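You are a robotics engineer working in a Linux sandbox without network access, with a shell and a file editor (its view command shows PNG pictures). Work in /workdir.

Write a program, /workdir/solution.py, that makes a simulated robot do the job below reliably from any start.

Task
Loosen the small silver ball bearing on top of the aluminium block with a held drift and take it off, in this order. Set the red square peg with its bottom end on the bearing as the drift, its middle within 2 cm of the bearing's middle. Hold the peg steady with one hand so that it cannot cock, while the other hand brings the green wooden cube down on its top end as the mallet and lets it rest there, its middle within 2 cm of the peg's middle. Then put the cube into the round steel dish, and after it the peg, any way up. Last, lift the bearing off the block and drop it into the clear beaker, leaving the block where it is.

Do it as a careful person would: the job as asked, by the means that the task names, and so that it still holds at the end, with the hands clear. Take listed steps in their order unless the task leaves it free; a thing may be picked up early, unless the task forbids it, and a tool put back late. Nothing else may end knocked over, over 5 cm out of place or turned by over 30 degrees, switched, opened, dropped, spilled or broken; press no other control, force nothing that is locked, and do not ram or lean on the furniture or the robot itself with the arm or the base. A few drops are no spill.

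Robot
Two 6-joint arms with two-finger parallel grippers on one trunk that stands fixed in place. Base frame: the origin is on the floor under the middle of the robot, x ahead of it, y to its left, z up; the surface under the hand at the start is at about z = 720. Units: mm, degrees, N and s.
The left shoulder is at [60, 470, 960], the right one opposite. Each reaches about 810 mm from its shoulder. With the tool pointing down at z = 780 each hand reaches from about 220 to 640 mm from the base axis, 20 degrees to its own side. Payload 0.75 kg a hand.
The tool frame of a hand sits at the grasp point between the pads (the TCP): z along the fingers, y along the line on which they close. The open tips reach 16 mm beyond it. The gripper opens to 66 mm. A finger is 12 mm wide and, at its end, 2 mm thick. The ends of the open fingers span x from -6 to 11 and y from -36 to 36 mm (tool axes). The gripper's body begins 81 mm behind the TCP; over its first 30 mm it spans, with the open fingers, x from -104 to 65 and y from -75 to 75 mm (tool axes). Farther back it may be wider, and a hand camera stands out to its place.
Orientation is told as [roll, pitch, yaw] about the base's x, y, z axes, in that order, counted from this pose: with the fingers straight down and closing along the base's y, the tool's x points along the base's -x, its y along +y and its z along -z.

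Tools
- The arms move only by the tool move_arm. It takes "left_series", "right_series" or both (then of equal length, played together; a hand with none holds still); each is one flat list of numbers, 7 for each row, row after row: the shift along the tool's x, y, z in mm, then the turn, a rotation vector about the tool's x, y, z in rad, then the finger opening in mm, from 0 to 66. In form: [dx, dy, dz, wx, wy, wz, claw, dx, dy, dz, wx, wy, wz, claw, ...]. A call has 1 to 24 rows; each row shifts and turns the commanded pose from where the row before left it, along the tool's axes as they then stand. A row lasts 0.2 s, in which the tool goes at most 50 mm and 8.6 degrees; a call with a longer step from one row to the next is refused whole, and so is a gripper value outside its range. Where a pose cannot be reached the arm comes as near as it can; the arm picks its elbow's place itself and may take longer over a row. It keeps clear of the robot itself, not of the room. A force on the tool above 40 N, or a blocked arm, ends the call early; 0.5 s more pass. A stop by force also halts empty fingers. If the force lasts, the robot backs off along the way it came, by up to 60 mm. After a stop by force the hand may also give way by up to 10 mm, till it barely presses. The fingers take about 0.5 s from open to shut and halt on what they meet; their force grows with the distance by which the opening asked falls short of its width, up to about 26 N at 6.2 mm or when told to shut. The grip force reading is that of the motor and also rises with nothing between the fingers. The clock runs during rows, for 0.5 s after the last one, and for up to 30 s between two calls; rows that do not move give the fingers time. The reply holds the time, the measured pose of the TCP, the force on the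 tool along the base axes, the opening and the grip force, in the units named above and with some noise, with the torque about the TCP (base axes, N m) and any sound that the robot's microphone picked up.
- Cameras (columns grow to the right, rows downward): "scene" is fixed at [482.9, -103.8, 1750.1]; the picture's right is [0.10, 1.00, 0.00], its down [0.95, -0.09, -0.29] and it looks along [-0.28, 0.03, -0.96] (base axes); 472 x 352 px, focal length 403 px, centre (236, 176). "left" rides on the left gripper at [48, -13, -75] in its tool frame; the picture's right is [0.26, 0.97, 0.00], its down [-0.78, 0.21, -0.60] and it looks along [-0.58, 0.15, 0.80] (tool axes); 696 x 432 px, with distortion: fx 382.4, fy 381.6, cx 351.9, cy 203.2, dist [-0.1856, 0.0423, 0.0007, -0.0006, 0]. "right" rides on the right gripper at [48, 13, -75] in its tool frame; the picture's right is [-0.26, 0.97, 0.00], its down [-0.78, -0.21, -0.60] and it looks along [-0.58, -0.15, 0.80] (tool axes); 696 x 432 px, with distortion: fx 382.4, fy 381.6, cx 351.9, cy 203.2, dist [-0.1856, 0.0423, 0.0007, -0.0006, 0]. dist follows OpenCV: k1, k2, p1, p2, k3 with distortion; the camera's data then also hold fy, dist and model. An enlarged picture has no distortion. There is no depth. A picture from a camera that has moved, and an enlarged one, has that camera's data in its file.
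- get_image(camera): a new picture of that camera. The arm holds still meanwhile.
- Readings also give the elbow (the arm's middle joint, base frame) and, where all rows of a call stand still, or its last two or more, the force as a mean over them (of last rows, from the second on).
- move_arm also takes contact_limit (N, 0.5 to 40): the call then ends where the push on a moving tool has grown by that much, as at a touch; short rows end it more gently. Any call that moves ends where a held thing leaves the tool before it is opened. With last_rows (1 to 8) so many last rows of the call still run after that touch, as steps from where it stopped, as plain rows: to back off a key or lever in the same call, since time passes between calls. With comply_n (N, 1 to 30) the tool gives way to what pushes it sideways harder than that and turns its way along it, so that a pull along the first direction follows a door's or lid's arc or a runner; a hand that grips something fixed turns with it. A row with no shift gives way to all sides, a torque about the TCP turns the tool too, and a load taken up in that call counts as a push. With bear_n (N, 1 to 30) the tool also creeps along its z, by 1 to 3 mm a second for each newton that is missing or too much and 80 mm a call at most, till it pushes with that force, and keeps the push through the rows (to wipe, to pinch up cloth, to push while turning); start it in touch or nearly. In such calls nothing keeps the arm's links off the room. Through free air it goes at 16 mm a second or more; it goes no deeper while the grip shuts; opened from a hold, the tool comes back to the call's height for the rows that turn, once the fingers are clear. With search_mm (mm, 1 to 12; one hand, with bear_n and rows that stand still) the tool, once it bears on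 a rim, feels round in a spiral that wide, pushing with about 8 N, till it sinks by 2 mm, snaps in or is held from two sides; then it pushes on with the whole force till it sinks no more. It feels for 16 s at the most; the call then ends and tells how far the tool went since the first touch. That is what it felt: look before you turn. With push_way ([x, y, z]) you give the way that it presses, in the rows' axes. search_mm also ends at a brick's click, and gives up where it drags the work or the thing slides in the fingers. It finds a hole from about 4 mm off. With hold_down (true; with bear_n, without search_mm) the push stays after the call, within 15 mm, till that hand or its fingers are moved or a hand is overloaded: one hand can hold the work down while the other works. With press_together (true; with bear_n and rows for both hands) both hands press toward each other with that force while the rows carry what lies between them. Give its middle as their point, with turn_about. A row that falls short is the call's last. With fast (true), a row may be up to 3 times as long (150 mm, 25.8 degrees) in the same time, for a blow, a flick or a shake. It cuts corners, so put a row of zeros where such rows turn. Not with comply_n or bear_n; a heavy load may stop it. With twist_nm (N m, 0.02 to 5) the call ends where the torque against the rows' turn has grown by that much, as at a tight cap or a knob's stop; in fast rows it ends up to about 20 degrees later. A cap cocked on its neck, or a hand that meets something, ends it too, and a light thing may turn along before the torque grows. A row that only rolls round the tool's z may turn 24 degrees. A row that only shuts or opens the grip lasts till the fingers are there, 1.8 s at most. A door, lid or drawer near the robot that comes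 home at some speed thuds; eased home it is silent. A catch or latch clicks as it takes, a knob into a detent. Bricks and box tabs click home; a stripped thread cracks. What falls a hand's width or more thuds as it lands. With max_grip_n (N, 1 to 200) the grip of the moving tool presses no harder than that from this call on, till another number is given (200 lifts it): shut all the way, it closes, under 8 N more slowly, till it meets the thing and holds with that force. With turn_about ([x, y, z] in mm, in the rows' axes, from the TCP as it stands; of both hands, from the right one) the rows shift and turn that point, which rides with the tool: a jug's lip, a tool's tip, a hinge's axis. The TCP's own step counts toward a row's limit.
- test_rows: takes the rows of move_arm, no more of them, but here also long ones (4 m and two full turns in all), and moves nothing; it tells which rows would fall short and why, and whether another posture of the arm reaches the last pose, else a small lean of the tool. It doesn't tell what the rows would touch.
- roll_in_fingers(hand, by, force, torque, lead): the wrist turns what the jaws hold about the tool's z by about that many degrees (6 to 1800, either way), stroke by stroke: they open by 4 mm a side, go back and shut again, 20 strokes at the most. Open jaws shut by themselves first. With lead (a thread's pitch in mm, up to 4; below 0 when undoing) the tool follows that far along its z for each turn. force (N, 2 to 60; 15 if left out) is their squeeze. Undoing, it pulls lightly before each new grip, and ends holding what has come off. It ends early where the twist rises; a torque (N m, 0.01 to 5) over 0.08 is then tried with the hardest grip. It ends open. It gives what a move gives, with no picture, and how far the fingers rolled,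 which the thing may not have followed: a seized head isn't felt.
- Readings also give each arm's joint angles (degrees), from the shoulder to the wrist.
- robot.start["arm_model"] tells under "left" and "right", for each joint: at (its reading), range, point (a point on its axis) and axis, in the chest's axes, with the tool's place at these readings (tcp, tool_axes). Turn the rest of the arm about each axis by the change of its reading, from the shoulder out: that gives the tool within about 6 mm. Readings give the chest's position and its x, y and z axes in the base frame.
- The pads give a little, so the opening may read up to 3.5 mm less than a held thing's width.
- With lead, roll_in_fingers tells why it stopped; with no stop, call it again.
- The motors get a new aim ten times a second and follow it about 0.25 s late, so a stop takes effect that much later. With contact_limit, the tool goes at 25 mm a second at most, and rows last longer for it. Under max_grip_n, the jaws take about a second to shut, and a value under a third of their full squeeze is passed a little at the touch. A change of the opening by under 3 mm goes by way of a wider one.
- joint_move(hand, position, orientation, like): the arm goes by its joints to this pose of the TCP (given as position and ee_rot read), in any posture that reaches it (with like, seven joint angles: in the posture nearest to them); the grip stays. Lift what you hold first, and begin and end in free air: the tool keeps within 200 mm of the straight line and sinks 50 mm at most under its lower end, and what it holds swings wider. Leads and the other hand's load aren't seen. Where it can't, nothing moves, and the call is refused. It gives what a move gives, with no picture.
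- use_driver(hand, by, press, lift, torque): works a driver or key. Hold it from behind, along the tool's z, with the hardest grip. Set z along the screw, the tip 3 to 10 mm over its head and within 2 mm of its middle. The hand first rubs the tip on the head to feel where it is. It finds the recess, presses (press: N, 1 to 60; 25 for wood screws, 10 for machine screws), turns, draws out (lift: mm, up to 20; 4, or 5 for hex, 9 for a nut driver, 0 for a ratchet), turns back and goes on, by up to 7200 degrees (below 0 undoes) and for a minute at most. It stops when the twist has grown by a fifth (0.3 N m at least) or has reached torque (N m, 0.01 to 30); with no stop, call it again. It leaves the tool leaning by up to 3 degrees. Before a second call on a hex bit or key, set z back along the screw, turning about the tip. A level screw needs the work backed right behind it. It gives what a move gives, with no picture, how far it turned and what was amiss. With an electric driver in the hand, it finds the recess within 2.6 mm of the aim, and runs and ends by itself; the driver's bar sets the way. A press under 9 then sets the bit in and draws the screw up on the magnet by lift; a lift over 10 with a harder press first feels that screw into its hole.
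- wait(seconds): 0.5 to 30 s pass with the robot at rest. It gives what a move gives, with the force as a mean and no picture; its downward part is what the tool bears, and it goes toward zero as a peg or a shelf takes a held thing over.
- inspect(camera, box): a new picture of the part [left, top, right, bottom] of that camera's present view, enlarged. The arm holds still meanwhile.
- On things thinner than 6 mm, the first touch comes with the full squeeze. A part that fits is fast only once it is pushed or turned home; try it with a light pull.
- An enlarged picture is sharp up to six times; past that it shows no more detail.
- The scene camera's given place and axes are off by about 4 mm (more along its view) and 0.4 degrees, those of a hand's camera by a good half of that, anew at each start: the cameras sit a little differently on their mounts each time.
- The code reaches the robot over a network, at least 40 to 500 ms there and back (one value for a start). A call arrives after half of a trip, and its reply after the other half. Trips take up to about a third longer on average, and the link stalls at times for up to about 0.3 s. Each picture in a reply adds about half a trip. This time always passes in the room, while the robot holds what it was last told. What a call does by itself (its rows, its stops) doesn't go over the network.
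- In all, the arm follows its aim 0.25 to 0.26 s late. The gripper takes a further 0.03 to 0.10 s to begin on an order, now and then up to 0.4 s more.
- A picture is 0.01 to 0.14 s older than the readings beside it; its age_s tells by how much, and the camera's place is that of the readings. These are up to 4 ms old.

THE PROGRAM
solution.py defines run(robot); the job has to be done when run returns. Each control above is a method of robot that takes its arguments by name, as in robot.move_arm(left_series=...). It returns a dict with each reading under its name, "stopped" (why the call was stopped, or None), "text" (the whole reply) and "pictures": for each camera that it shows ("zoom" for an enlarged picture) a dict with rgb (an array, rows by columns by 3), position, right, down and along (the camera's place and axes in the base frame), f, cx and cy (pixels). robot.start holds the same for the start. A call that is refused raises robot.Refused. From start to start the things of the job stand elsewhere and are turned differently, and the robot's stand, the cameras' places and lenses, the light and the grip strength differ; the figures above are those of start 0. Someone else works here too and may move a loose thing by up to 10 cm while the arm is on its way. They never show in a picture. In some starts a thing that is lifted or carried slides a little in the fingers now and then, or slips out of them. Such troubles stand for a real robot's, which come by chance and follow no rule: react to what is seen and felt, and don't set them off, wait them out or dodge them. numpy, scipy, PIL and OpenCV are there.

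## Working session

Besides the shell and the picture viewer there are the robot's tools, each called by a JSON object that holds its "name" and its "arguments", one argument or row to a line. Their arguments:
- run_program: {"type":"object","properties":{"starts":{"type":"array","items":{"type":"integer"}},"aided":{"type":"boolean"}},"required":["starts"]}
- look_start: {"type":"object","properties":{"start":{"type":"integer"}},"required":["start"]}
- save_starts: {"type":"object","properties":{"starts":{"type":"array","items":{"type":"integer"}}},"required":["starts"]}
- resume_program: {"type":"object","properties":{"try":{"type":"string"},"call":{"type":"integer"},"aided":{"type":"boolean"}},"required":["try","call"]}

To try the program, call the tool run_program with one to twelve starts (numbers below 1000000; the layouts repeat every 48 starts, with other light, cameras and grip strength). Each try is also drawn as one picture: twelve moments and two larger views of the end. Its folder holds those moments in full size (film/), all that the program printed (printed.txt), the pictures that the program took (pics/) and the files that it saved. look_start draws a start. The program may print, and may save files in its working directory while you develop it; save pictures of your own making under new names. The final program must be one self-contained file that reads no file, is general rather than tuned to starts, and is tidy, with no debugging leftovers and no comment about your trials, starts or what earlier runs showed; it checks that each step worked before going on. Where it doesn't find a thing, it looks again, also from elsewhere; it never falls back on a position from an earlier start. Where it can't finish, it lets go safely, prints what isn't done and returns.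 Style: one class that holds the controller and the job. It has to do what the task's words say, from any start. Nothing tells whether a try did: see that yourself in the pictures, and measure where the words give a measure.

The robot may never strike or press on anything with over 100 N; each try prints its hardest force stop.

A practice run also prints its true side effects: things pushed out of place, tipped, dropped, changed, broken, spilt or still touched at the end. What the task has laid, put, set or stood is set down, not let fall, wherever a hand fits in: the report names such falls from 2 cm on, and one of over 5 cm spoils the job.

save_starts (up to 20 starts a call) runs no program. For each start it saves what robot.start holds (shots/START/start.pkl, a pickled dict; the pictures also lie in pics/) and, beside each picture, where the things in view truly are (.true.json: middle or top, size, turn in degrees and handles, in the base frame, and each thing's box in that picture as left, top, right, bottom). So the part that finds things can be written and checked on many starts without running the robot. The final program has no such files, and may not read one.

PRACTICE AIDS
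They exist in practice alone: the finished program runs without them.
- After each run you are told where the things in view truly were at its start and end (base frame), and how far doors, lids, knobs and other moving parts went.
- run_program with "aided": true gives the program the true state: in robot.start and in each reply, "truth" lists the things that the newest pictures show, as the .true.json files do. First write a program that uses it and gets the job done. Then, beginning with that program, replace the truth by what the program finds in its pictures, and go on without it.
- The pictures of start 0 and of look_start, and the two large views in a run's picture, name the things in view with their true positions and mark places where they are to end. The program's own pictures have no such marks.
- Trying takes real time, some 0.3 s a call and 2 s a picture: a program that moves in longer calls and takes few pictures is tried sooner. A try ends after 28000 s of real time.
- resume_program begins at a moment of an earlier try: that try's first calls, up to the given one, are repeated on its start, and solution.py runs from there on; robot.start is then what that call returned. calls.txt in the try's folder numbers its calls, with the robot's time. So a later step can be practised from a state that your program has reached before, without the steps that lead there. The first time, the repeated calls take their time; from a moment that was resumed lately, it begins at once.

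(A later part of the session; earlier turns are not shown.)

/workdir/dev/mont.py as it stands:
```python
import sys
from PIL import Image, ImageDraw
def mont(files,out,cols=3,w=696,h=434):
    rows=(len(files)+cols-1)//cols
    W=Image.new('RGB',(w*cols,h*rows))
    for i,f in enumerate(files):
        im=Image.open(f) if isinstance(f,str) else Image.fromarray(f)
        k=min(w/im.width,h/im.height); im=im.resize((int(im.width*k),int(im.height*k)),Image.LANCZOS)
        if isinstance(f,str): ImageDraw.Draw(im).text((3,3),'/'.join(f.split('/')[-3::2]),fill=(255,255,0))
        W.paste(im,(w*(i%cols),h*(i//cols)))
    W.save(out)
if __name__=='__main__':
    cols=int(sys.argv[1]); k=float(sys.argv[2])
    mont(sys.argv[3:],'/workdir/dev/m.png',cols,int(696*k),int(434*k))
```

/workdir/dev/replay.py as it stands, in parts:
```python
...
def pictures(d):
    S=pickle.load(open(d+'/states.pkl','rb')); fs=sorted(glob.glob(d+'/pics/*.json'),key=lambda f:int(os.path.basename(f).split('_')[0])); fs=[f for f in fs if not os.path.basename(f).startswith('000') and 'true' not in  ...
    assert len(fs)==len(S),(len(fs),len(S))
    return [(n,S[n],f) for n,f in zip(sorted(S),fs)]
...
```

{"name": "run_program", "arguments": {
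  "starts": [49,59,99,107,103,128,131,140],
  "aided": true
}}

```text
start 49: the program ran to its end; ended at 349 s after 229 calls; force stops 0; side effects: none; picture: runs/016_start49/film.png
truly, at the start (base frame, mm): square peg middle [529.0, 158.0, 757.0], turned -51.0 degrees; ball bearing middle [470.0, 0.0, 769.0], turned -90.0 degrees; wooden cube middle [573.0, -292.0, 740.0], turned 77.0 degrees; steel parts dish middle [308.0, -146.0, 741.0], turned -101.0 degrees; lab beaker middle [349.0, 30.0, 767.0], turned -145.0 degrees; log book middle [508.0, 860.0, 1060.0], turned -88.0 degrees; computer tower middle [510.0, 862.0, 888.0], turned -90.0 degrees; aluminium block middle [470.0, 0.0, 743.0], turned -90.0 degrees
truly, at the end (base frame, mm): square peg middle [529.0, 158.0, 757.0], turned -51.0 degrees; ball bearing middle [470.0, 0.0, 769.0], turned -90.0 degrees; wooden cube middle [573.0, -292.0, 740.0], turned 77.0 degrees; steel parts dish middle [308.0, -146.0, 741.0], turned -101.0 degrees; lab beaker middle [349.0, 30.0, 767.0], turned -145.0 degrees; log book middle [508.0, 860.0, 1060.0], turned -88.0 degrees; video lead middle [666.0, 507.0, 755.0]
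ht bearing [488.3 -16.1 738.8] tilt 25 q [ 43.  58.  62.  20.  40. -47.]
[169 251s] look r bearing | fing 0.93/0, bear! 0.14/11, peg 0.86/0, bear! 0.12/10 |  pe[7 2 0] be[ 19 -13 -45] cu[8 0 0] 
[172 255s] look r bearing | fing 0.90/0, bear! 0.16/14, peg 0.87/0, bear! 0.28/25 |  pe[7 2 0] be[ 19 -13 -45] cu[8 0 0] 
Setback: the right camera does not see the bearing in its place.
[182 264s] look l  | fing 0.71/0, cube 0.79/1, peg 0.84/1, beak! 0.46/4 |  pe[7 2 1] be[ 19 -13 -45] cu[8 0 0] 
[183 264s] look r  | fing 0.93/0, cube 0.82/1, peg 0.88/1, beak! 0.56/1 |  pe[7 2 0] be[ 19 -13 -45] cu[8 0 0] 
[183 264s] GRASP right bearing [488.3 -16.1 738.8] tilt 25 q [ 43.  58.  62.  20.  40. -47.]
[187 278s] look r bearing | fing 0.93/0, bear! 0.12/10, peg 0.84/0, bear! 0.15/15 |  pe[7 2 0] be[ 19 -13 -45] cu[8 0 0] 
[190 282s] look r bearing | fing 0.90/0, bear! 0.17/12, peg 0.87/0, bear! 0.31/29 |  pe[7 2 0] be[ 19 -13 -45] cu[8 0 0] 
Setback: the right camera does not see the bearing in its place.
[200 292s] look l  | fing 0.71/0, cube 0.78/1, peg 0.85/1, beak! 0.46/4 |  pe[7 2 0] be[ 19 -13 -45] cu[8 0 0] 
[201 292s] look r  | fing 0.93/0, cube 0.84/1, peg 0.88/1, beak! 0.54/1 |  pe[7 2 0] be[ 19 -13 -45] cu[8 0 0] 
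[201 292s] GRASP right bearing [488.3 -16.1 738.8] tilt 25 q [ 43.  57.  63.  20.  40. -48.]
[205 306s] look r bearing | fing 0.93/0, bear! 0.15/19, peg 0.86/0, bear! 0.18/20 |  pe[7 2 0] be[ 19 -13 -45] cu[8 0 0] 
[208 310s] look r bearing | fing 0.91/0, bear! 0.16/10, peg 0.88/0, bear! 0.19/13 |  pe[7 2 0] be[ 19 -13 -45] cu[8 0 0] 
Setback: the right camera does not see the bearing in its place.
[218 321s] look l  | fing 0.70/0, cube 0.79/1, peg 0.84/1, beak! 0.46/4 |  pe[7 2 0] be[ 19 -13 -45] cu[8 0 0] 
[219 321s] look r  | fing 0.93/0, cube 0.83/0, peg 0.88/1, beak! 0.57/2 |  pe[7 2 0] be[ 19 -13 -45] cu[8 0 0] 
[219 321s] GRASP right bearing [488.3 -16.1 738.8] tilt 25 q [ 43.  57.  62.  20.  40. -47.]
[223 335s] look r bearing | fing 0.92/0, bear! 0.15/12, peg 0.85/0, bear! 0.19/32 |  pe[7 2 0] be[ 19 -13 -45] cu[8 0 0] 
[226 339s] look r bearing | fing 0.92/0, bear! 0.19/11, peg 0.87/1, bear! 0.19/9 |  pe[7 2 0] be[ 19 -13 -45] cu[8 0 0] 
Setback: the right camera does not see the bearing in its place.
Not done: striking the held peg on the bearing with the cube; putting the cube into the dish; putting the peg into the dish; putting the bearing into the beaker
cpu 119 offsets [-0.9 -0.6 -0.9  0.7 -0.1 -0.3] [-0.3  0.8 -1.1 -0.1  0.1  1.7]

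start 59: the program ran to its end; ended at 447 s after 197 calls; force stops 0; side effects: none; picture: runs/016_start59/film.png
truly, at the start (base frame, mm): square peg middle [545.0, 82.0, 757.0], turned 135.0 degrees; ball bearing middle [470.0, -50.0, 769.0], turned -90.0 degrees; wooden cube middle [549.0, -220.0, 740.0], turned -132.0 degrees; steel parts dish middle [364.0, -296.0, 741.0], turned 40.0 degrees; lab beaker middle [447.0, 184.0, 767.0], turned -6.0 degrees; computer tower middle [510.0, 812.0, 888.0], turned -90.0 degrees; aluminium block middle [470.0, -50.0, 743.0], turned -90.0 degrees
truly, at the end (base frame, mm): square peg middle [379.0, -317.0, 771.0], turned -151.0 degrees; ball bearing middle [435.0, 194.0, 727.0], turned -85.0 degrees; wooden cube middle [353.0, -273.0, 754.0], turned -60.0 degrees; steel parts dish middle [364.0, -296.0, 741.0], turned 40.0 degrees; lab beaker middle [447.0, 184.0, 767.0], turned -6.0 degrees; log book middle [508.0, 810.0, 1060.0], turned -88.0 degrees; computer tower middle [510.0, 812.0, 888.0], turned -90.0 degrees; video lead middle [666.0, 457.0, 755.0]
0] 
[126 286s] GRASP right peg [474.8 -50.4 827.1] tilt 15 q [ 43.  45.  66.   8.  54. -20.]
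[130 296s] glance cube! 0.45/3, cube 0.54/1, peg 0.79/1, dish 0.46/2, bloc 0.68/4, beak 0.72/3
[131 296s] look r peg | fing 0.85/0, peg 0.84/2 |  pe[2 0 1] be[3 0 0] cu[4 1 0] 
[134 302s] look r peg | fing 0.88/0, peg 0.84/0 |  pe[2 0 1] be[3 0 0] cu[4 1 0] 
[137 310s]   reach 3 [-0.5 -0.4  2.3]
[138 310s] look r peg | fing 0.91/0, peg 0.83/0 |  pe[2 0 1] be[3 0 0] cu[4 1 0] 
[139 314s]   width 23.0 force 27.9
[141 317s] look r  | peg 0.85/1 |  pe[3 1 0] be[3 0 0] cu[4 1 0] grip [ 3.2 -0.1 18.9][-163.9]
[141 317s] PUT right peg dish
[145 328s] look r dish | peg 0.88/0, dish 0.79/0 |  pe[3 1 0]t14 be[3 0 0] cu[4 1 0] grip [ 3.4 -0.1 18.9][-164.2]
[147 334s] look r dish | peg 0.82/0, dish 0.87/0 |  pe[ 2  3 -1]t1 be[3 0 0] cu[4 1 0] grip [ 3.2 -0.1 19. ][-163.9]
[152 347s]   lower 4 [ 0.9 -0.  -1.   0.  -0.4 -0.1] [-0.2, -0.8, -0.1]
[153 347s] look r  | peg 0.78/0 |  pe[ 2  2 -1]t1 be[3 0 0] cu[4 1 0] grip [ 3.2 -0.1 19.1][-163.9]
[155 351s] look r peg | fing 0.86/0, peg 0.81/2 |  pe[3 1 0] be[3 0 0] cu[4 1 0] 
[155 351s]   off [ 15.4 -21.5  30.4] {'peg': ([379.0, -317.0, 771.0], 0), 'dish': ([364.0, -296.0, 741.0], 0)}
[158 358s] GRASP left bearing [470.1 -47.2 784.6] tilt 30 q [52. 57. 55. -5. 39. 12.]
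[162 377s] look l bearing | fing 0.90/0, bear 0.81/0, bloc 0.78/0 |  pe[3 1 0] be[3 0 0] cu[4 1 0] 
[165 383s] look l bearing | fing 0.90/0, bear 0.76/0, bloc 0.80/0 |  pe[3 1 0] be[3 0 0] cu[4 1 0] 
[167 387s] look l bearing | fing 0.90/0, bear 0.74/1 |  pe[3 1 0] be[3 0 0] cu[4 1 0] 
[172 399s]   lower 5 [ 1.2 -2.   0.1 -0.5 -0.3  0. ] [-1.1, 0.7, 0.0]
[173 402s]   width 20.4 force 28.4
[175 406s] look l  |  |  pe[3 1 0] be[2 0 0] cu[4 1 0] grip [ 6.9  0.  14.1][-149.3]
[175 406s] PUT left bearing beaker
[179 414s] look l beaker | beak 0.80/2 |  pe[3 1 0] be[2 1 1]t36 cu[4 1 0] grip [ 6.9  0.  14.2][-149.3]
[181 419s] look l beaker | beak 0.75/1 |  pe[3 1 0] be[2 0 1]t21 cu[4 1 0] grip [ 6.9  0.  14.1][-149.3]
[184 427s]   off [ -1.3  -0.3 -40. ] {'bearing': ([451.0, 183.0, 828.0], 21), 'beaker': ([447.0, 184.0, 767.0], 0)}
[196 440s] look l  | fing 0.73/0, peg 0.78/0, bloc 0.76/1, beak 0.60/1 |  pe[3 1 1] be[ 16 -11   0] cu[4 1 0] 
[197 440s] look r  | fing 0.91/0, cube 0.70/2, peg 0.78/2, dish! 0.58/0, bloc! 0.59/4, beak! 0.47/1 |  pe[2 1 0] be[ 16 -11   0] cu[3 1 0] 
The job is done.
cpu 79 offsets [ 0.4 -0.2  0.3 -1.  -1.4 -0.5] [ 0.5  0.1  0.2 -2.4  0.5  0.9]

start 99: the program ran to its end; ended at 772 s after 450 calls; force stops 0; side effects: none; picture: runs/016_start99/film.png
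truly, at the start (base frame, mm): square peg middle [394.0, -60.0, 757.0], turned -44.0 degrees; ball bearing middle [470.0, -100.0, 769.0], turned -90.0 degrees; wooden cube middle [500.0, -338.0, 740.0], turned -133.0 degrees; steel parts dish middle [353.0, -372.0, 741.0], turned 140.0 degrees; lab beaker middle [288.0, -47.0, 767.0], turned -69.0 degrees; aluminium block middle [470.0, -100.0, 743.0], turned -90.0 degrees
truly, at the end (base frame, mm): square peg middle [366.0, -394.0, 771.0], turned -61.0 degrees; ball bearing middle [287.0, -64.0, 735.0], turned -10.0 degrees; wooden cube middle [343.0, -351.0, 754.0], turned -60.0 degrees; steel parts dish middle [353.0, -372.0, 741.0], turned 140.0 degrees; lab beaker middle [288.0, -47.0, 767.0], turned -69.0 degrees; aluminium block middle [470.0, -100.0, 743.0], turned -90.0 degrees
^^^^^^^^^^^^^^^^^^^^^^^^^^^^^^^^^^^^^^^^^^^^^^^^^^^^^^^^^^^^^^^^^^^^^^^^^^^^
  File "solution.py", line 1567, in photograph
    v=super().photograph(camera,box); v.n=s.robot.n; v.canvas=v.rgb.copy(); s.view=v
  File "solution.py", line 601, in photograph
    picture = self.robot.inspect(camera=camera, box=box)['pictures']['zoom']
              ~~~~~~~~~~~~~~~~~~^^^^^^^^^^^^^^^^^^^^^^^^
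  File "solution.py", line 1556, in g
    if s.n>LIMIT: raise KeyboardInterrupt('call limit')
                  ^^^^^^^^^^^^^^^^^^^^^^^^^^^^^^^^^^^^^
KeyboardInterrupt: call limit
Traceback (most recent call last):
  File "solution.py", line 1608, in run
    try: j.run()
         ~~~~~^^
  File "solution.py", line 1529, in run
    self.work()
    ~~~~~~~~~^^
  File "solution.py", line 1484, in work
    self.survey()
    ~~~~~~~~~~~^^
  File "solution.py", line 903, in survey
    self.search(name)
    ~~~~~~~~~~~^^^^^^
  File "solution.py", line 893, in search
    found = self.find(hand, name)
  File "solution.py", line 1592, in find
    n=s.robot.n; r=super().find(camera,name); s.p('find',camera,name,r and s.where(name)[:3,3],s.robot.n-n,'pics',f'{s.fit.quality:.2f}' if s.fit else ''); return r
                   ~~~~~~~~~~~~^^^^^^^^^^^^^
  File "solution.py", line 854, in find
    if not (any(self.examine(camera, name, place) for place in likely)
            ~~~^^^^^^^^^^^^^^^^^^^^^^^^^^^^^^^^^^^^^^^^^^^^^^^^^^^^^^^
  File "solution.py", line 854, in <genexpr>
    if not (any(self.examine(camera, name, place) for place in likely)
                ~~~~~~~~~~~~^^^^^^^^^^^^^^^^^^^^^
  File "solution.py", line 822, in examine
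    view = self.enlarge(camera, name, point)
  File "solution.py", line 623, in enlarge
    return self.photograph(camera, np.concatenate([middle - half, middle + half]).astype(int).tolist())
           ~~~~~~~~~~~~~~~^^^^^^^^^^^^^^^^^^^^^^^^^^^^^^^^^^^^^^^^^^^^^^^^^^^^^^^^^^^^^^^^^^^^^^^^^^^^^
  File "solution.py", line 1567, in photograph
    v=super().photograph(camera,box); v.n=s.robot.n; v.canvas=v.rgb.copy(); s.view=v
  File "solution.py", line 601, in photograph
    picture = self.robot.inspect(camera=camera, box=box)['pictures']['zoom']
              ~~~~~~~~~~~~~~~~~~^^^^^^^^^^^^^^^^^^^^^^^^
  File "solution.py", line 1556, in g
    if s.n>LIMIT: raise KeyboardInterrupt('call limit')
                  ^^^^^^^^^^^^^^^^^^^^^^^^^^^^^^^^^^^^^
KeyboardInterrupt: call limit

cpu 177 offsets [ 0.8 -0.3 -0.1 -1.4 -1.1 -1.3] [-0.4  0.1  0.   2.1 -0.2  0.1]

start 107: the program ran to its end; ended at 489 s after 230 calls; force stops 0; side effects: none; picture: runs/016_start107/film.png
truly, at the start (base frame, mm): square peg middle [545.0, 82.0, 757.0], turned 135.0 degrees; ball bearing middle [470.0, -50.0, 769.0], turned -90.0 degrees; wooden cube middle [549.0, -220.0, 740.0], turned -132.0 degrees; steel parts dish middle [364.0, -296.0, 741.0], turned 40.0 degrees; lab beaker middle [447.0, 184.0, 767.0], turned -6.0 degrees; aluminium block middle [470.0, -50.0, 743.0], turned -90.0 degrees
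truly, at the end (base frame, mm): square peg middle [376.0, -317.0, 771.0], turned -151.0 degrees; ball bearing middle [449.0, 185.0, 727.0], turned -84.0 degrees; wooden cube middle [352.0, -274.0, 754.0], turned -60.0 degrees; steel parts dish middle [364.0, -296.0, 741.0], turned 40.0 degrees; lab beaker middle [447.0, 184.0, 767.0], turned -6.0 degrees; log book middle [508.0, 810.0, 1060.0], turned -88.0 degrees; computer tower middle [510.0, 812.0, 888.0], turned -90.0 degrees; video lead middle [666.0, 457.0, 755.0]
41.0], 0)}
[154 324s] look l peg | fing 0.95/0, peg 0.86/1, bloc 0.63/0 |  pe[1 3 0] be[1 2 0] cu[1 1 0] 
[159 341s] GRASP right peg [471.1 -47.8 826.8] tilt 15 q [ 44.  45.  66.   8.  54. -18.]
[163 350s] look r peg | fing 0.83/2, peg 0.87/1 |  pe[1 3 0] be[1 2 0] cu[1 1 0] 
[166 355s] look r peg | fing 0.86/0, peg 0.87/1 |  pe[1 3 0] be[1 2 0] cu[1 1 0] 
[168 360s] look r peg | fing 0.91/0, peg 0.71/0 |  pe[2 3 0] be[1 2 0] cu[1 1 0] 
[169 362s]   width 23.0 force 31.9
[171 366s] look r  | peg 0.78/1 |  pe[1 2 1] be[1 2 0] cu[1 1 0] grip [ 3.8 -0.2 16.2][-164.3]
[171 366s] PUT right peg dish
[175 375s] look r dish | peg 0.79/0, dish 0.76/0 |  pe[ 2  1 -1]t14 be[1 2 0] cu[1 1 0] grip [ 4.1 -0.3 16.4][-164.5]
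[177 380s] look r dish | peg 0.75/1, dish 0.86/0 |  pe[ 1  2 -1]t1 be[1 2 0] cu[1 1 0] grip [ 3.7 -0.3 16.6][-164.3]
[180 388s]   reach 3 [1.4 0.4 0.1]
[184 396s]   lower 4 [-0.1  0.7 -1.3  0.1 -0.  -0.3] [-4.7, -1.7, -1.1]
[185 396s] look r  | peg 0.58/0 |  pe[ 1  2 -1]t1 be[1 2 0] cu[1 1 0] grip [ 3.8 -0.3 16.7][-164.3]
[187 400s] look r peg | fing 0.87/0, peg 0.62/2 |  pe[1 1 0] be[1 2 0] cu[1 1 0] 
[187 400s]   off [ 12.2 -21.7  30.4] {'peg': ([376.0, -317.0, 771.0], 0), 'dish': ([364.0, -296.0, 741.0], 0)}
[191 409s] GRASP left bearing [468.7 -44.5 784.7] tilt 30 q [52. 57. 55. -5. 39. 12.]
[195 428s] look l bearing | fing 0.91/1, bear 0.80/1, bloc 0.74/1 |  pe[1 1 0] be[2 2 0] cu[1 1 0] 
[198 433s] look l bearing | fing 0.89/0, bear 0.79/0, bloc 0.78/0 |  pe[1 1 0] be[2 2 0] cu[1 1 0] 
[201 439s] look l bearing | fing 0.91/0, bear 0.76/1 |  pe[1 1 0] be[2 2 0] cu[1 1 0] 
[205 448s]   lower 4 [-0.2 -1.2  0.6 -0.2  0.   0. ] [-2.0, 1.4, 0.2]
[206 451s]   width 20.0 force 32.9
[208 454s] look l  |  |  pe[1 1 0] be[ 0  4 -1] cu[1 1 0] grip [ 7.6  0.  16.1][-149.4]
[208 454s] PUT left bearing beaker
[212 462s] look l beaker | beak 0.78/1 |  pe[1 1 0] be[-1  4  0]t35 cu[1 1 0] grip [ 7.5  0.  16.2][-149.4]
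[214 466s] look l beaker | beak 0.75/1 |  pe[1 1 0] be[-1  4  0]t20 cu[1 1 0] grip [ 7.5  0.  16.1][-149.4]
[217 474s]   off [  0.   2. -40.] {'bearing': ([451.0, 183.0, 826.0], 20), 'beaker': ([447.0, 184.0, 767.0], 0)}
[229 485s] look l  | fing 0.76/1, peg 0.77/0, bloc 0.69/4, beak 0.61/0 |  pe[1 1 0] be[1 3 0] cu[1 1 0] 
[230 485s] look r  | fing 0.91/0, cube 0.67/2, peg 0.71/1, dish! 0.56/0, bloc 0.73/2, beak! 0.41/0 |  pe[1 2 0] be[1 3 0] cu[1 2 0] 
The job is done.
cpu 92 offsets [ 0.3 -0.2  0.3 -1.  -1.4 -0.3] [ 0.6  0.2 -0.  -2.5  0.4  1. ]

start 103: the program ran to its end; ended at 548 s after 221 calls; force stops 0; side effects: none; picture: runs/016_start103/film.png
truly, at the start (base frame, mm): square peg middle [495.0, 132.0, 757.0], turned 99.0 degrees; ball bearing middle [370.0, -50.0, 769.0], turned -90.0 degrees; wooden cube middle [452.0, -83.0, 740.0], turned 49.0 degrees; steel parts dish middle [331.0, -254.0, 741.0], turned -40.0 degrees; lab beaker middle [216.0, 125.0, 767.0], turned 75.0 degrees; aluminium block middle [370.0, -50.0, 743.0], turned -90.0 degrees; keyboard middle [650.0, 190.0, 733.0], turned -87.0 degrees
truly, at the end (base frame, mm): square peg middle [310.0, -265.0, 771.0], turned 120.0 degrees; wooden cube middle [352.0, -240.0, 754.0], turned 30.0 degrees; steel parts dish middle [331.0, -254.0, 741.0], turned -40.0 degrees; lab beaker middle [216.0, 125.0, 767.0], turned 75.0 degrees; log book middle [408.0, 810.0, 1060.0], turned -88.0 degrees; video lead middle [566.0, 458.0, 755.0]; computer tower middle [410.0, 812.0, 888.0], turned -90.0 degrees
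26.8] tilt 5 q [ 52.  41.  73.   1.  66. -22.]
[152 378s] look r peg | fing 0.90/1, peg 0.88/1, bloc 0.67/1 |  pe[ 3 -1  1] be[1 0 1] cu[ 3 -1  0] 
[155 383s] look r peg | fing 0.91/0, peg 0.81/1 |  pe[ 3 -1  1] be[1 0 1] cu[ 3 -1  0] 
[158 392s]   reach 3 [-0.7  0.8  0.5]
[159 392s] look r peg | fing 0.92/0, peg 0.82/0 |  pe[ 3 -1  1] be[1 1 1] cu[ 3 -1  0] 
[160 395s]   width 23.2 force 31.5
[162 398s] look r  | peg 0.77/0 |  pe[3 0 0] be[1 1 1] cu[ 3 -1  0] grip [ 3.8 -0.1 17.3][-174.7]
[162 398s] PUT right peg dish
[166 408s] look r dish | peg 0.85/0, dish 0.66/1 |  pe[ 3 -1  0] be[1 0 1] cu[ 3 -1  0] grip [ 3.6 -0.1 17.7][-174.3]
[168 414s] look r dish | peg 0.81/0, dish 0.83/0 |  pe[ 3 -1  0]t1 be[1 0 1] cu[ 3 -1  0] grip [ 3.6 -0.1 17.7][-174.5]
[173 427s]   lower 4 [ 1.8  1.8 -0.5  0.3 -0.3  0.1] [1.6, 0.6, 4.1]
[174 427s] look r  | peg 0.64/0 |  pe[ 3 -1 -1]t1 be[1 0 1] cu[ 3 -1  0] grip [ 3.7 -0.1 17.5][-175.]
[176 431s] look r peg | fing 0.93/0, peg 0.66/2 |  pe[ 3 -1  0] be[1 0 1] cu[ 3 -1  0] 
[176 431s]   off [-20.4 -11.2  30.4] {'peg': ([310.0, -265.0, 771.0], 0), 'dish': ([331.0, -254.0, 741.0], 0)}
[180 443s] GRASP left bearing [372.1 -50.2 784.5] tilt 15 q [61. 54. 58. -4. 53.  2.]
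[184 475s] look l bearing | fing 0.88/1, bear 0.74/1, bloc 0.69/1 |  pe[ 3 -1  0] be[2 0 1] cu[ 3 -1  0] 
[187 481s] look l bearing | fing 0.94/0, bear 0.69/1, bloc 0.69/0 |  pe[ 3 -1  0] be[2 0 1] cu[ 3 -1  0] 
[189 485s] look l bearing | fing 0.94/0, bear 0.77/1, bloc 0.69/0 |  pe[ 3 -1  0] be[2 0 1] cu[ 3 -1  0] 
[194 498s]   lower 5 [-0.7 -1.1 -1.5 -0.2  0.   0. ] [-5.1, 10.2, -0.9]
[195 500s]   width 20.7 force 32.4
[197 504s] look l  |  |  pe[ 3 -1  0] be[2 0 0] cu[ 3 -1  0] grip [ 4.6  0.  14.4][-164.8]
[197 504s] PUT left bearing beaker
[201 512s] look l beaker | beak 0.67/1, cube 0.79/2 |  pe[ 3 -1  0] be[2 0 2]t15 cu[ 3 -1  0] grip [ 4.6  0.  14.3][-164.8]
[203 518s] look l beaker | beak 0.78/0, bloc 0.71/0 |  pe[ 3 -1  0] be[ 1 -1  1]t15 cu[ 3 -1  0] grip [ 4.6  0.  14.3][-164.8]
[206 525s]   reach 3 [ 0.4  0.8 -0.2]
[208 530s]   off [  0.1  -1.1 -40. ] {'bearing': ([215.0, 125.0, 834.0], 15), 'beaker': ([216.0, 125.0, 767.0], 0)}
[220 543s] look l  | fing 0.61/0, cube 0.79/2, peg 0.68/1, bloc 0.64/1 |  pe[ 3 -1  0] be[ 4 -1  0] cu[ 2 -1  0] 
[221 543s] look r  | fing 0.90/0, cube 0.69/1, peg 0.68/4, dish 0.62/0, bloc 0.64/1 |  pe[ 3 -1  1] cu[ 2 -1  0] 
The job is done.
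cpu 101 offsets [-1.3  0.2 -0.   4.3 -0.1 -3. ] [ 0.1  0.   0.3  1.3 -4.6  2.2]

start 128: the program ran to its end; ended at 501 s after 218 calls; force stops 0; side effects: none; picture: runs/016_start128/film.png
truly, at the start (base frame, mm): square peg middle [447.0, 203.0, 757.0], turned 26.0 degrees; ball bearing middle [470.0, 0.0, 769.0], turned -90.0 degrees; wooden cube middle [531.0, -84.0, 740.0], turned -148.0 degrees; steel parts dish middle [304.0, -149.0, 741.0], turned -152.0 degrees; lab beaker middle [303.0, 73.0, 767.0], turned 7.0 degrees; aluminium block middle [470.0, 0.0, 743.0], turned -90.0 degrees
truly, at the end (base frame, mm): square peg middle [319.0, -171.0, 771.0], turned -150.0 degrees; ball bearing middle [304.0, 72.0, 727.0], turned -85.0 degrees; wooden cube middle [292.0, -127.0, 754.0], turned -150.0 degrees; steel parts dish middle [304.0, -149.0, 741.0], turned -152.0 degrees; lab beaker middle [303.0, 73.0, 767.0], turned 7.0 degrees; log book middle [508.0, 860.0, 1060.0], turned -88.0 degrees; video lead middle [666.0, 507.0, 755.0]
0, 754.0], 0), 'dish': ([304.0, -149.0, 741.0], 0)}
[141 316s] look l peg | fing 0.94/3, peg 0.82/1, cube 0.77/1, bloc 0.64/0 |  pe[6 3 1] be[6 2 0] cu[7 3 0] 
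[146 332s] GRASP right peg [473.5   1.  826.6] tilt 25 q [ 54.  51.  58. -21.  54.  54.]
[150 346s] look r peg | fing 0.82/2, peg 0.84/1 |  pe[6 3 0] be[6 2 0] cu[7 3 0] 
[153 352s] look r peg | fing 0.81/1, peg 0.81/0 |  pe[6 3 0] be[6 2 0] cu[7 3 0] 
[156 357s] look r peg | fing 0.86/1, peg 0.87/3 |  pe[6 3 0] be[6 3 0] cu[7 3 0] 
[157 360s]   width 23.0 force 32.3
[159 364s] look r  | peg 0.83/1 |  pe[6 3 0] be[6 3 0] cu[7 3 0] grip [ 3.2 -0.  16.4][-153.7]
[159 364s] PUT right peg dish
[163 372s] look r dish | peg 0.90/0, dish 0.83/0 |  pe[7 2 0]t14 be[6 3 0] cu[7 3 0] grip [ 3.4 -0.  16.5][-154.2]
[165 379s] look r dish | peg 0.84/0, dish 0.75/0 |  pe[7 3 0]t1 be[6 3 0] cu[7 3 0] grip [ 3.3 -0.1 16.5][-154.2]
[170 390s]   lower 4 [ 0.9  1.1 -0.1  0.2 -0.2  0.2] [-1.0, -0.1, 2.7]
[171 390s] look r  | peg 0.79/0 |  pe[7 2 0]t1 be[6 3 0] cu[7 3 0] grip [ 2.9 -0.1 16.7][-154.3]
[173 395s] look r peg | fing 0.94/0, peg 0.84/0 |  pe[6 3 1] be[6 3 0] cu[7 3 0] 
[173 395s]   off [ 14.5 -21.7  30.5] {'peg': ([319.0, -171.0, 771.0], 0), 'dish': ([304.0, -149.0, 741.0], 0)}
[178 412s] GRASP left bearing [474.7   3.7 784.6] tilt 20 q [48. 55. 57. -1. 51.  8.]
[182 435s] look l bearing | fing 0.95/0, bear 0.72/0, bloc 0.75/1 |  pe[7 3 1] be[6 3 0] cu[7 3 0] 
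[185 441s] look l bearing | fing 0.90/0, bear 0.68/0, bloc 0.74/0 |  pe[6 3 1] be[6 3 0] cu[7 3 0] 
[187 445s] look l bearing | fing 0.91/0, bear 0.68/1, bloc 0.74/0 |  pe[7 3 1] be[6 2 0] cu[7 3 0] 
[192 456s]   lower 5 [ 1.  -1.7 -0.9 -0.5 -0.3 -0. ] [-7.0, 6.6, 0.0]
[193 459s]   width 20.3 force 32.9
[195 462s] look l  |  |  pe[7 3 1] be[6 3 1] cu[7 3 0] grip [ 6.1  0.  13.7][-159.3]
[195 462s] PUT left bearing beaker
[198 468s] look l beaker | beak 0.78/1, bloc 0.72/1 |  pe[7 3 1] be[6 2 0]t25 cu[7 3 0] grip [ 6.1  0.  13.8][-159.3]
[200 473s] look l beaker | beak 0.80/1, bloc 0.76/1 |  pe[7 3 1] be[5 3 0]t11 cu[7 3 0] grip [ 6.1  0.  13.8][-159.3]
[203 480s]   reach 3 [-0.4 -0.2 -0.7]
[205 484s]   off [  0.6  -2.  -40. ] {'bearing': ([307.0, 72.0, 829.0], 11), 'beaker': ([303.0, 73.0, 767.0], 0)}
[217 497s] look l  | fing 0.78/0, bloc 0.74/1 |  pe[7 3 1] be[8 1 0] cu[7 3 0] 
[218 497s] look r  | fing 0.88/0, bloc 0.71/1 |  pe[7 3 1] be[8 1 0] cu[7 3 0] 
The job is done.
cpu 88 offsets [ 0.3 -0.1  0.1 -0.6 -2.2 -3. ] [-0.3  0.1 -0.4  1.   0.1 -1.6]

start 131: the program ran to its end; ended at 529 s after 341 calls; force stops 0; side effects: none; picture: runs/016_start131/film.png
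truly, at the start (base frame, mm): square peg middle [478.0, 18.0, 757.0], turned 31.0 degrees; ball bearing middle [470.0, -100.0, 769.0], turned -90.0 degrees; wooden cube middle [556.0, -130.0, 740.0], turned 141.0 degrees; steel parts dish middle [294.0, -234.0, 741.0], turned -10.0 degrees; lab beaker middle [302.0, 164.0, 767.0], turned -61.0 degrees; aluminium block middle [470.0, -100.0, 743.0], turned -90.0 degrees
truly, at the end (base frame, mm): square peg middle [282.0, -210.0, 771.0], turned 30.0 degrees; ball bearing middle [308.0, 185.0, 735.0], turned -22.0 degrees; wooden cube middle [309.0, -253.0, 754.0], turned -150.0 degrees; steel parts dish middle [294.0, -234.0, 741.0], turned -10.0 degrees; lab beaker middle [302.0, 164.0, 767.0], turned -61.0 degrees; log book middle [508.0, 760.0, 1060.0], turned -88.0 degrees; computer tower middle [510.0, 762.0, 888.0], turned -90.0 degrees; video lead middle [666.0, 408.0, 755.0]
9/0, bloc 0.63/3 |  pe[0 1 1] be[ 485 -668  -11]t90 cu[1 1 0] 
Setback: no hand can get at the bearing.
[275 494s] look l  | fing 0.69/0, bloc 0.78/1 |  pe[0 1 1] be[ 484 -668  -11]t90 cu[1 1 0] 
[276 494s] look r  | fing 0.82/0, cube 0.67/1, dish! 0.48/0, bloc 0.76/1 |  pe[0 1 1] be[ 484 -668  -11]t90 cu[1 1 0] 
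Setback: no hand can get at the bearing.
[283 498s] look l  | fing 0.69/0, bloc 0.77/0 |  pe[0 1 1] be[ 484 -668  -11]t90 cu[1 1 0] 
[284 498s] look r  | fing 0.82/0, cube 0.68/1, dish! 0.48/1, bloc 0.75/0 |  pe[0 1 1] be[ 484 -668  -11]t90 cu[1 1 0] 
Setback: no hand can get at the bearing.
[291 502s] look l  | fing 0.69/0, bloc 0.78/0 |  pe[0 1 1] be[ 484 -668  -11]t90 cu[1 1 0] 
[292 502s] look r  | fing 0.81/0, cube 0.67/1, dish! 0.49/1, bloc 0.69/1 |  pe[1 1 1] be[ 484 -668  -11]t90 cu[1 1 0] 
Setback: no hand can get at the bearing.
[299 506s] look l  | fing 0.69/0, bloc 0.72/1 |  pe[1 1 1] be[ 484 -668  -11]t90 cu[1 1 0] 
[300 506s] look r  | fing 0.82/0, cube 0.65/1, dish! 0.49/1, bloc! 0.44/0 |  pe[1 1 1] be[ 484 -668  -11]t90 cu[1 1 0] 
Setback: no hand can get at the bearing.
[307 510s] look l  | fing 0.69/0, bloc 0.76/0 |  pe[1 1 1] be[ 484 -668  -11]t90 cu[1 1 0] 
[308 510s] look r  | fing 0.81/0, cube 0.68/0, dish! 0.55/5, bloc 0.71/1 |  pe[1 1 1] be[ 484 -668  -11]t90 cu[1 1 0] 
Setback: no hand can get at the bearing.
[315 514s] look l  | fing 0.69/0, bloc 0.76/1 |  pe[1 1 1] be[ 484 -668  -11]t90 cu[1 1 0] 
[316 514s] look r  | fing 0.82/0, cube 0.68/0, dish! 0.51/1, bloc 0.65/1 |  pe[1 1 1] be[ 484 -668  -11]t90 cu[1 2 0] 
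Setback: no hand can get at the bearing.
[323 518s] look l  | fing 0.69/0, bloc 0.77/0 |  pe[1 1 1] be[ 484 -668  -11]t90 cu[1 2 0] 
[324 518s] look r  | fing 0.82/0, cube 0.67/0, dish! 0.55/5, bloc! 0.50/0 |  pe[1 1 1] be[ 484 -668  -11]t90 cu[1 2 0] 
Setback: no hand can get at the bearing.
[331 522s] look l  | fing 0.69/0, bloc 0.77/0 |  pe[1 1 1] be[ 484 -668  -11]t90 cu[1 2 0] 
[332 522s] look r  | fing 0.82/0, cube 0.69/0, dish! 0.54/5, bloc 0.66/1 |  pe[1 1 1] be[ 484 -668  -11]t90 cu[1 2 0] 
Setback: no hand can get at the bearing.
[339 525s] look l  | fing 0.69/0, bloc 0.77/0 |  pe[1 1 1] be[ 484 -668  -11]t90 cu[1 2 0] 
[340 525s] look r  | fing 0.82/0, cube 0.69/0, dish! 0.55/5, bloc 0.70/1 |  pe[1 1 1] be[ 484 -668  -11]t90 cu[1 2 0] 
Setback: no hand can get at the bearing.
Not done: putting the bearing into the beaker
cpu 117 offsets [ 1.2 -0.1  0.7 -0.3 -2.5  1.8] [ 0.7  0.  -0.5  1.2 -2.1  4.3]

start 140: the program ran to its end; ended at 457 s after 201 calls; force stops 0; side effects: none; picture: runs/016_start140/film.png
truly, at the start (base frame, mm): square peg middle [444.0, 194.0, 757.0], turned 126.0 degrees; ball bearing middle [470.0, 0.0, 769.0], turned -90.0 degrees; wooden cube middle [519.0, -190.0, 740.0], turned 9.0 degrees; steel parts dish middle [323.0, -240.0, 741.0], turned 143.0 degrees; lab beaker middle [391.0, 106.0, 767.0], turned 120.0 degrees; aluminium block middle [470.0, 0.0, 743.0], turned -90.0 degrees
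truly, at the end (base frame, mm): square peg middle [338.0, -261.0, 771.0], turned -60.0 degrees; ball bearing middle [387.0, 110.0, 727.0], turned -141.0 degrees; wooden cube middle [313.0, -218.0, 754.0], turned 29.0 degrees; steel parts dish middle [323.0, -240.0, 741.0], turned 143.0 degrees; lab beaker middle [391.0, 106.0, 767.0], turned 120.0 degrees; log book middle [508.0, 860.0, 1060.0], turned -88.0 degrees; video lead middle [666.0, 508.0, 755.0]
ce cube 0.58/4, peg 0.82/1, dish 0.65/3, bloc! 0.50/1, bloc 0.75/5, beak 0.83/1
[138 321s] look r peg | fing 0.80/1, peg 0.86/1 |  pe[ 2 -2  1] be[ 1 -2  1] cu[3 0 0] 
[141 326s] look r peg | fing 0.85/1, peg 0.86/1 |  pe[ 2 -2  1] be[ 1 -2  1] cu[3 0 0] 
[143 330s] look r peg | fing 0.91/0, peg 0.88/1 |  pe[ 2 -1  1] be[ 2 -2  1] cu[3 0 0] 
[144 334s]   width 22.7 force 32.6
[146 337s] look r  | peg 0.85/1 |  pe[ 3 -1  0]t1 be[ 2 -2  1] cu[3 0 0] grip [ 3.9  0.  15.7][-153.8]
[146 337s] PUT right peg dish
[150 346s] look r dish | peg 0.85/0, dish 0.82/0 |  pe[3 0 0]t14 be[ 2 -2  1] cu[3 0 0] grip [ 3.8  0.  15.9][-153.4]
[152 352s] look r dish | peg 0.77/0, dish 0.82/0 |  pe[3 0 0]t1 be[ 2 -2  1] cu[3 0 0] grip [ 3.8  0.  16. ][-153.5]
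[157 364s]   lower 4 [ 1.7  1.8  0.2  0.3 -0.5 -0.5] [-3.9, -1.9, 3.3]
[158 364s] look r  | peg 0.72/0 |  pe[ 3  0 -1]t1 be[ 2 -2  1] cu[3 0 0] grip [ 3.8  0.  16. ][-153.5]
[160 369s] look r peg | fing 0.83/0, peg 0.74/0 |  pe[3 0 0] be[ 2 -2  1] cu[3 0 0] 
[160 369s]   off [ 15.4 -20.5  30.4] {'peg': ([338.0, -261.0, 771.0], 0), 'dish': ([323.0, -240.0, 741.0], 0)}
[163 377s] GRASP left bearing [470.1  -0.  784.8] tilt 20 q [50. 55. 56. -8. 51. 24.]
[167 395s] look l bearing | fing 0.88/0, bear 0.78/0, bloc 0.67/1 |  pe[3 0 0] be[ 2 -2  0] cu[3 0 0] 
[170 400s] look l bearing | fing 0.89/3, bear 0.72/0, bloc 0.67/1 |  pe[3 0 0] be[ 1 -1  0] cu[3 0 0] 
[172 404s] look l bearing | fing 0.90/3, bear 0.68/1 |  pe[3 0 0] be[ 1 -2  1] cu[3 0 0] 
[176 414s]   lower 4 [ 0.9 -1.3  0.4 -0.5 -0.4  0.1] [4.6, -5.4, -0.9]
[177 416s]   width 20.2 force 32.8
[179 420s] look l  |  |  pe[3 0 0] be[ 1 -1  0] cu[3 0 0] grip [ 4.3  0.  14.5][-159.4]
[179 420s] PUT left bearing beaker
[182 426s] look l beaker | beak 0.75/1 |  pe[3 0 0] be[ 2 -1  0]t20 cu[3 0 0] grip [ 4.3  0.  14.5][-159.5]
[184 430s] look l beaker | beak 0.78/1 |  pe[3 0 0] be[2 0 0]t21 cu[3 0 0] grip [ 4.3  0.  14.5][-159.5]
[185 432s]   reach 1 [ 0.2 -0.9  2. ]
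[187 437s]   off [  0.   -0.7 -40.3] {'bearing': ([390.0, 107.0, 833.0], 21), 'beaker': ([391.0, 106.0, 767.0], 0)}
[193 451s] find scene bearing [388.1 109.1 727.5] 1 pics 0.64
[200 451s] look l  | fing 0.74/1, peg 0.75/1, bloc! 0.60/5, beak! 0.51/1 |  pe[3 0 0] be[ 1 -1  0]t180 cu[ 3 -1  0] 
[201 451s] look r  | fing 0.93/0, peg 0.77/1, dish! 0.60/1, bloc 0.77/1, beak! 0.59/1 |  pe[3 0 0] be[ 1 -1  0]t180 cu[ 3 -1  0] 
The job is done.
cpu 80 offsets [ 0.5  0.2 -0.2 -1.4 -0.7  1.2] [ 0.4  0.   0.2 -1.4 -0.6 -0.3]
```

```bash
cd /workdir; head -8 runs/016_start49/printed.txt | cut -c1-170; for s in 99 131; do grep -n -E "Setback|find|off " runs/016_start$s/printed.txt | cut -c1-170 | sed -n '7,20p'; done; python3 - <<'E'
import sys; sys.path[:0]=['/workdir','/workdir/dev']
from replay import *
for d,ns in(('runs/016_start49',(7,8,9)),('runs/016_start99',range(180,215)),('runs/016_start131',range(200,235))):
    print([(n,f.split('/')[-1][:-5]) for n,st,f in pictures(d) if n in ns])
E
```

```text
[5 6s] find scene dish [ 318.9 -138.6  741. ] 2 pics 0.81
[7 6s] find scene beaker [358.5  36.8 767.5] 2 pics 0.87
[9 6s] find scene block [213.4 -99.2 743. ] 2 pics 0.62
[11 6s] find scene peg [538.5 164.6 757.5] 2 pics 0.85
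[13 6s] find scene cube [ 581.  -282.8  740. ] 2 pics 0.83
[19 6s] find scene bearing [490.3  -7.3 723.5] 6 pics 0.86
[20 6s] look l  | fing 0.75/1, cube 0.77/4, peg 0.83/4, beak! 0.50/2 |  pe[9 3 0] be[ 20 -10 -45] cu[9 6 0] 
[21 6s] look r  | fing 0.94/2, cube 0.84/2, peg 0.89/2, beak! 0.51/1 |  pe[8 1 1] be[ 20 -13 -45] cu[8 2 0] 
22:[41 90s]   off [ 0.5 -0.1 41. ] {'peg': ([470.0, -100.0, 810.0], 0), 'bearing': ([470.0, -100.0, 769.0], 0)}
43:[85 192s]   off [-0.6  0.8 57.6] {'peg': ([471.0, -100.0, 811.0], 1), 'cube': ([471.0, -100.0, 868.0], 1)}
57:[114 263s]   off [-10.4  20.3  13. ] {'cube': ([343.0, -351.0, 754.0], 0), 'dish': ([353.0, -372.0, 741.0], 0)}
71:[151 360s]   off [ 13.  -23.   30.5] {'peg': ([366.0, -394.0, 771.0], 0), 'dish': ([353.0, -372.0, 741.0], 0)}
82:[180 458s]   off [  0.3   0.5 -40. ] {'bearing': ([288.0, -47.0, 827.0], 5), 'beaker': ([288.0, -47.0, 767.0], 0)}
83:[194 472s] find scene bearing False 9 pics 0.16
85:[206 483s] find left bearing [ 760.2 -475.3  723.5] 10 pics 0.87
86:Setback: no hand can get at the bearing.
87:[222 494s] find scene bearing False 9 pics 0.26
89:[234 509s] find left bearing False 10 pics 0.47
90:[243 509s] find scene bearing False 9 pics 0.25
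92:[255 529s] find right bearing False 10 pics 0.47
93:[264 529s] find scene bearing False 9 pics 0.28
95:[276 551s] find left bearing False 10 pics 0.35
34:[67 132s]   off [ 1.1  0.6 41. ] {'peg': ([470.0, -100.0, 810.0], 0), 'bearing': ([470.0, -100.0, 769.0], 0)}
53:[110 222s]   off [ 1.2  0.8 57.7] {'peg': ([471.0, -100.0, 811.0], 1), 'cube': ([472.0, -100.0, 868.0], 1)}
67:[138 281s]   off [ 14.9 -19.7  13. ] {'cube': ([309.0, -253.0, 754.0], 0), 'dish': ([294.0, -234.0, 741.0], 0)}
81:[173 363s]   off [-11.7  24.1  30.5] {'peg': ([282.0, -210.0, 771.0], 0), 'dish': ([294.0, -234.0, 741.0], 0)}
92:[202 429s]   off [  1.7   0.6 -40. ] {'bearing': ([303.0, 162.0, 846.0], 30), 'beaker': ([302.0, 164.0, 767.0], 0)}
93:[217 443s] find scene bearing False 10 pics 0.38
95:[225 450s] find left bearing [ 641.3 -481.9  723.5] 6 pics 0.87
99:Setback: the right camera does not see the bearing in its place.
100:[249 474s] find scene bearing False 10 pics 0.36
102:[258 482s] find left bearing [ 793.2 -482.1  723.5] 7 pics 0.87
105:Setback: no hand can get at the bearing.
108:Setback: no hand can get at the bearing.
111:Setback: no hand can get at the bearing.
114:Setback: no hand can get at the bearing.
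[(7, '008_zoom'), (8, '009_scene'), (9, '010_zoom')]
[(185, '218_zoom'), (186, '219_zoom'), (187, '220_zoom'), (188, '221_zoom'), (189, '222_zoom'), (190, '223_scene'), (191, '224_zoom'), (192, '225_zoom'), (193, '226_zoom'), (194, '227_zoom'), (196, '229_left'), (197, '230_zoom'), (198, '231_zoom'), (199, '232_zoom'), (200, '233_zoom'), (201, '234_left'), (202, '235_zoom'), (203, '236_zoom'), (204, '237_zoom'), (205, '238_zoom'), (206, '239_zoom'), (208, '241_zoom'), (209, '242_zoom'), (210, '243_zoom'), (211, '244_zoom'), (212, '245_zoom'), (213, '246_zoom'), (214, '247_zoom')]
[(207, '241_zoom'), (208, '242_zoom'), (209, '243_zoom'), (210, '244_zoom'), (211, '245_zoom'), (212, '246_scene'), (213, '247_zoom'), (214, '248_zoom'), (215, '249_zoom'), (216, '250_zoom'), (217, '251_zoom'), (219, '253_left'), (220, '254_zoom'), (221, '255_zoom'), (222, '256_zoom'), (223, '257_zoom'), (224, '258_left'), (225, '259_zoom'), (227, '261_scene'), (228, '262_right'), (230, '264_scene'), (231, '265_right'), (234, '268_zoom')]
```

```bash
cd /workdir && python3 dev/mont.py 4 0.7 runs/016_start49/pics/009_scene.png runs/016_start49/pics/010_zoom.png runs/016_start99/pics/219_zoom.png runs/016_start99/pics/230_zoom.png runs/016_start99/pics/239_zoom.png runs/016_start131/pics/242_zoom.png runs/016_start131/pics/254_zoom.png runs/016_start131/pics/259_zoom.png
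```

```text
(no output)
```

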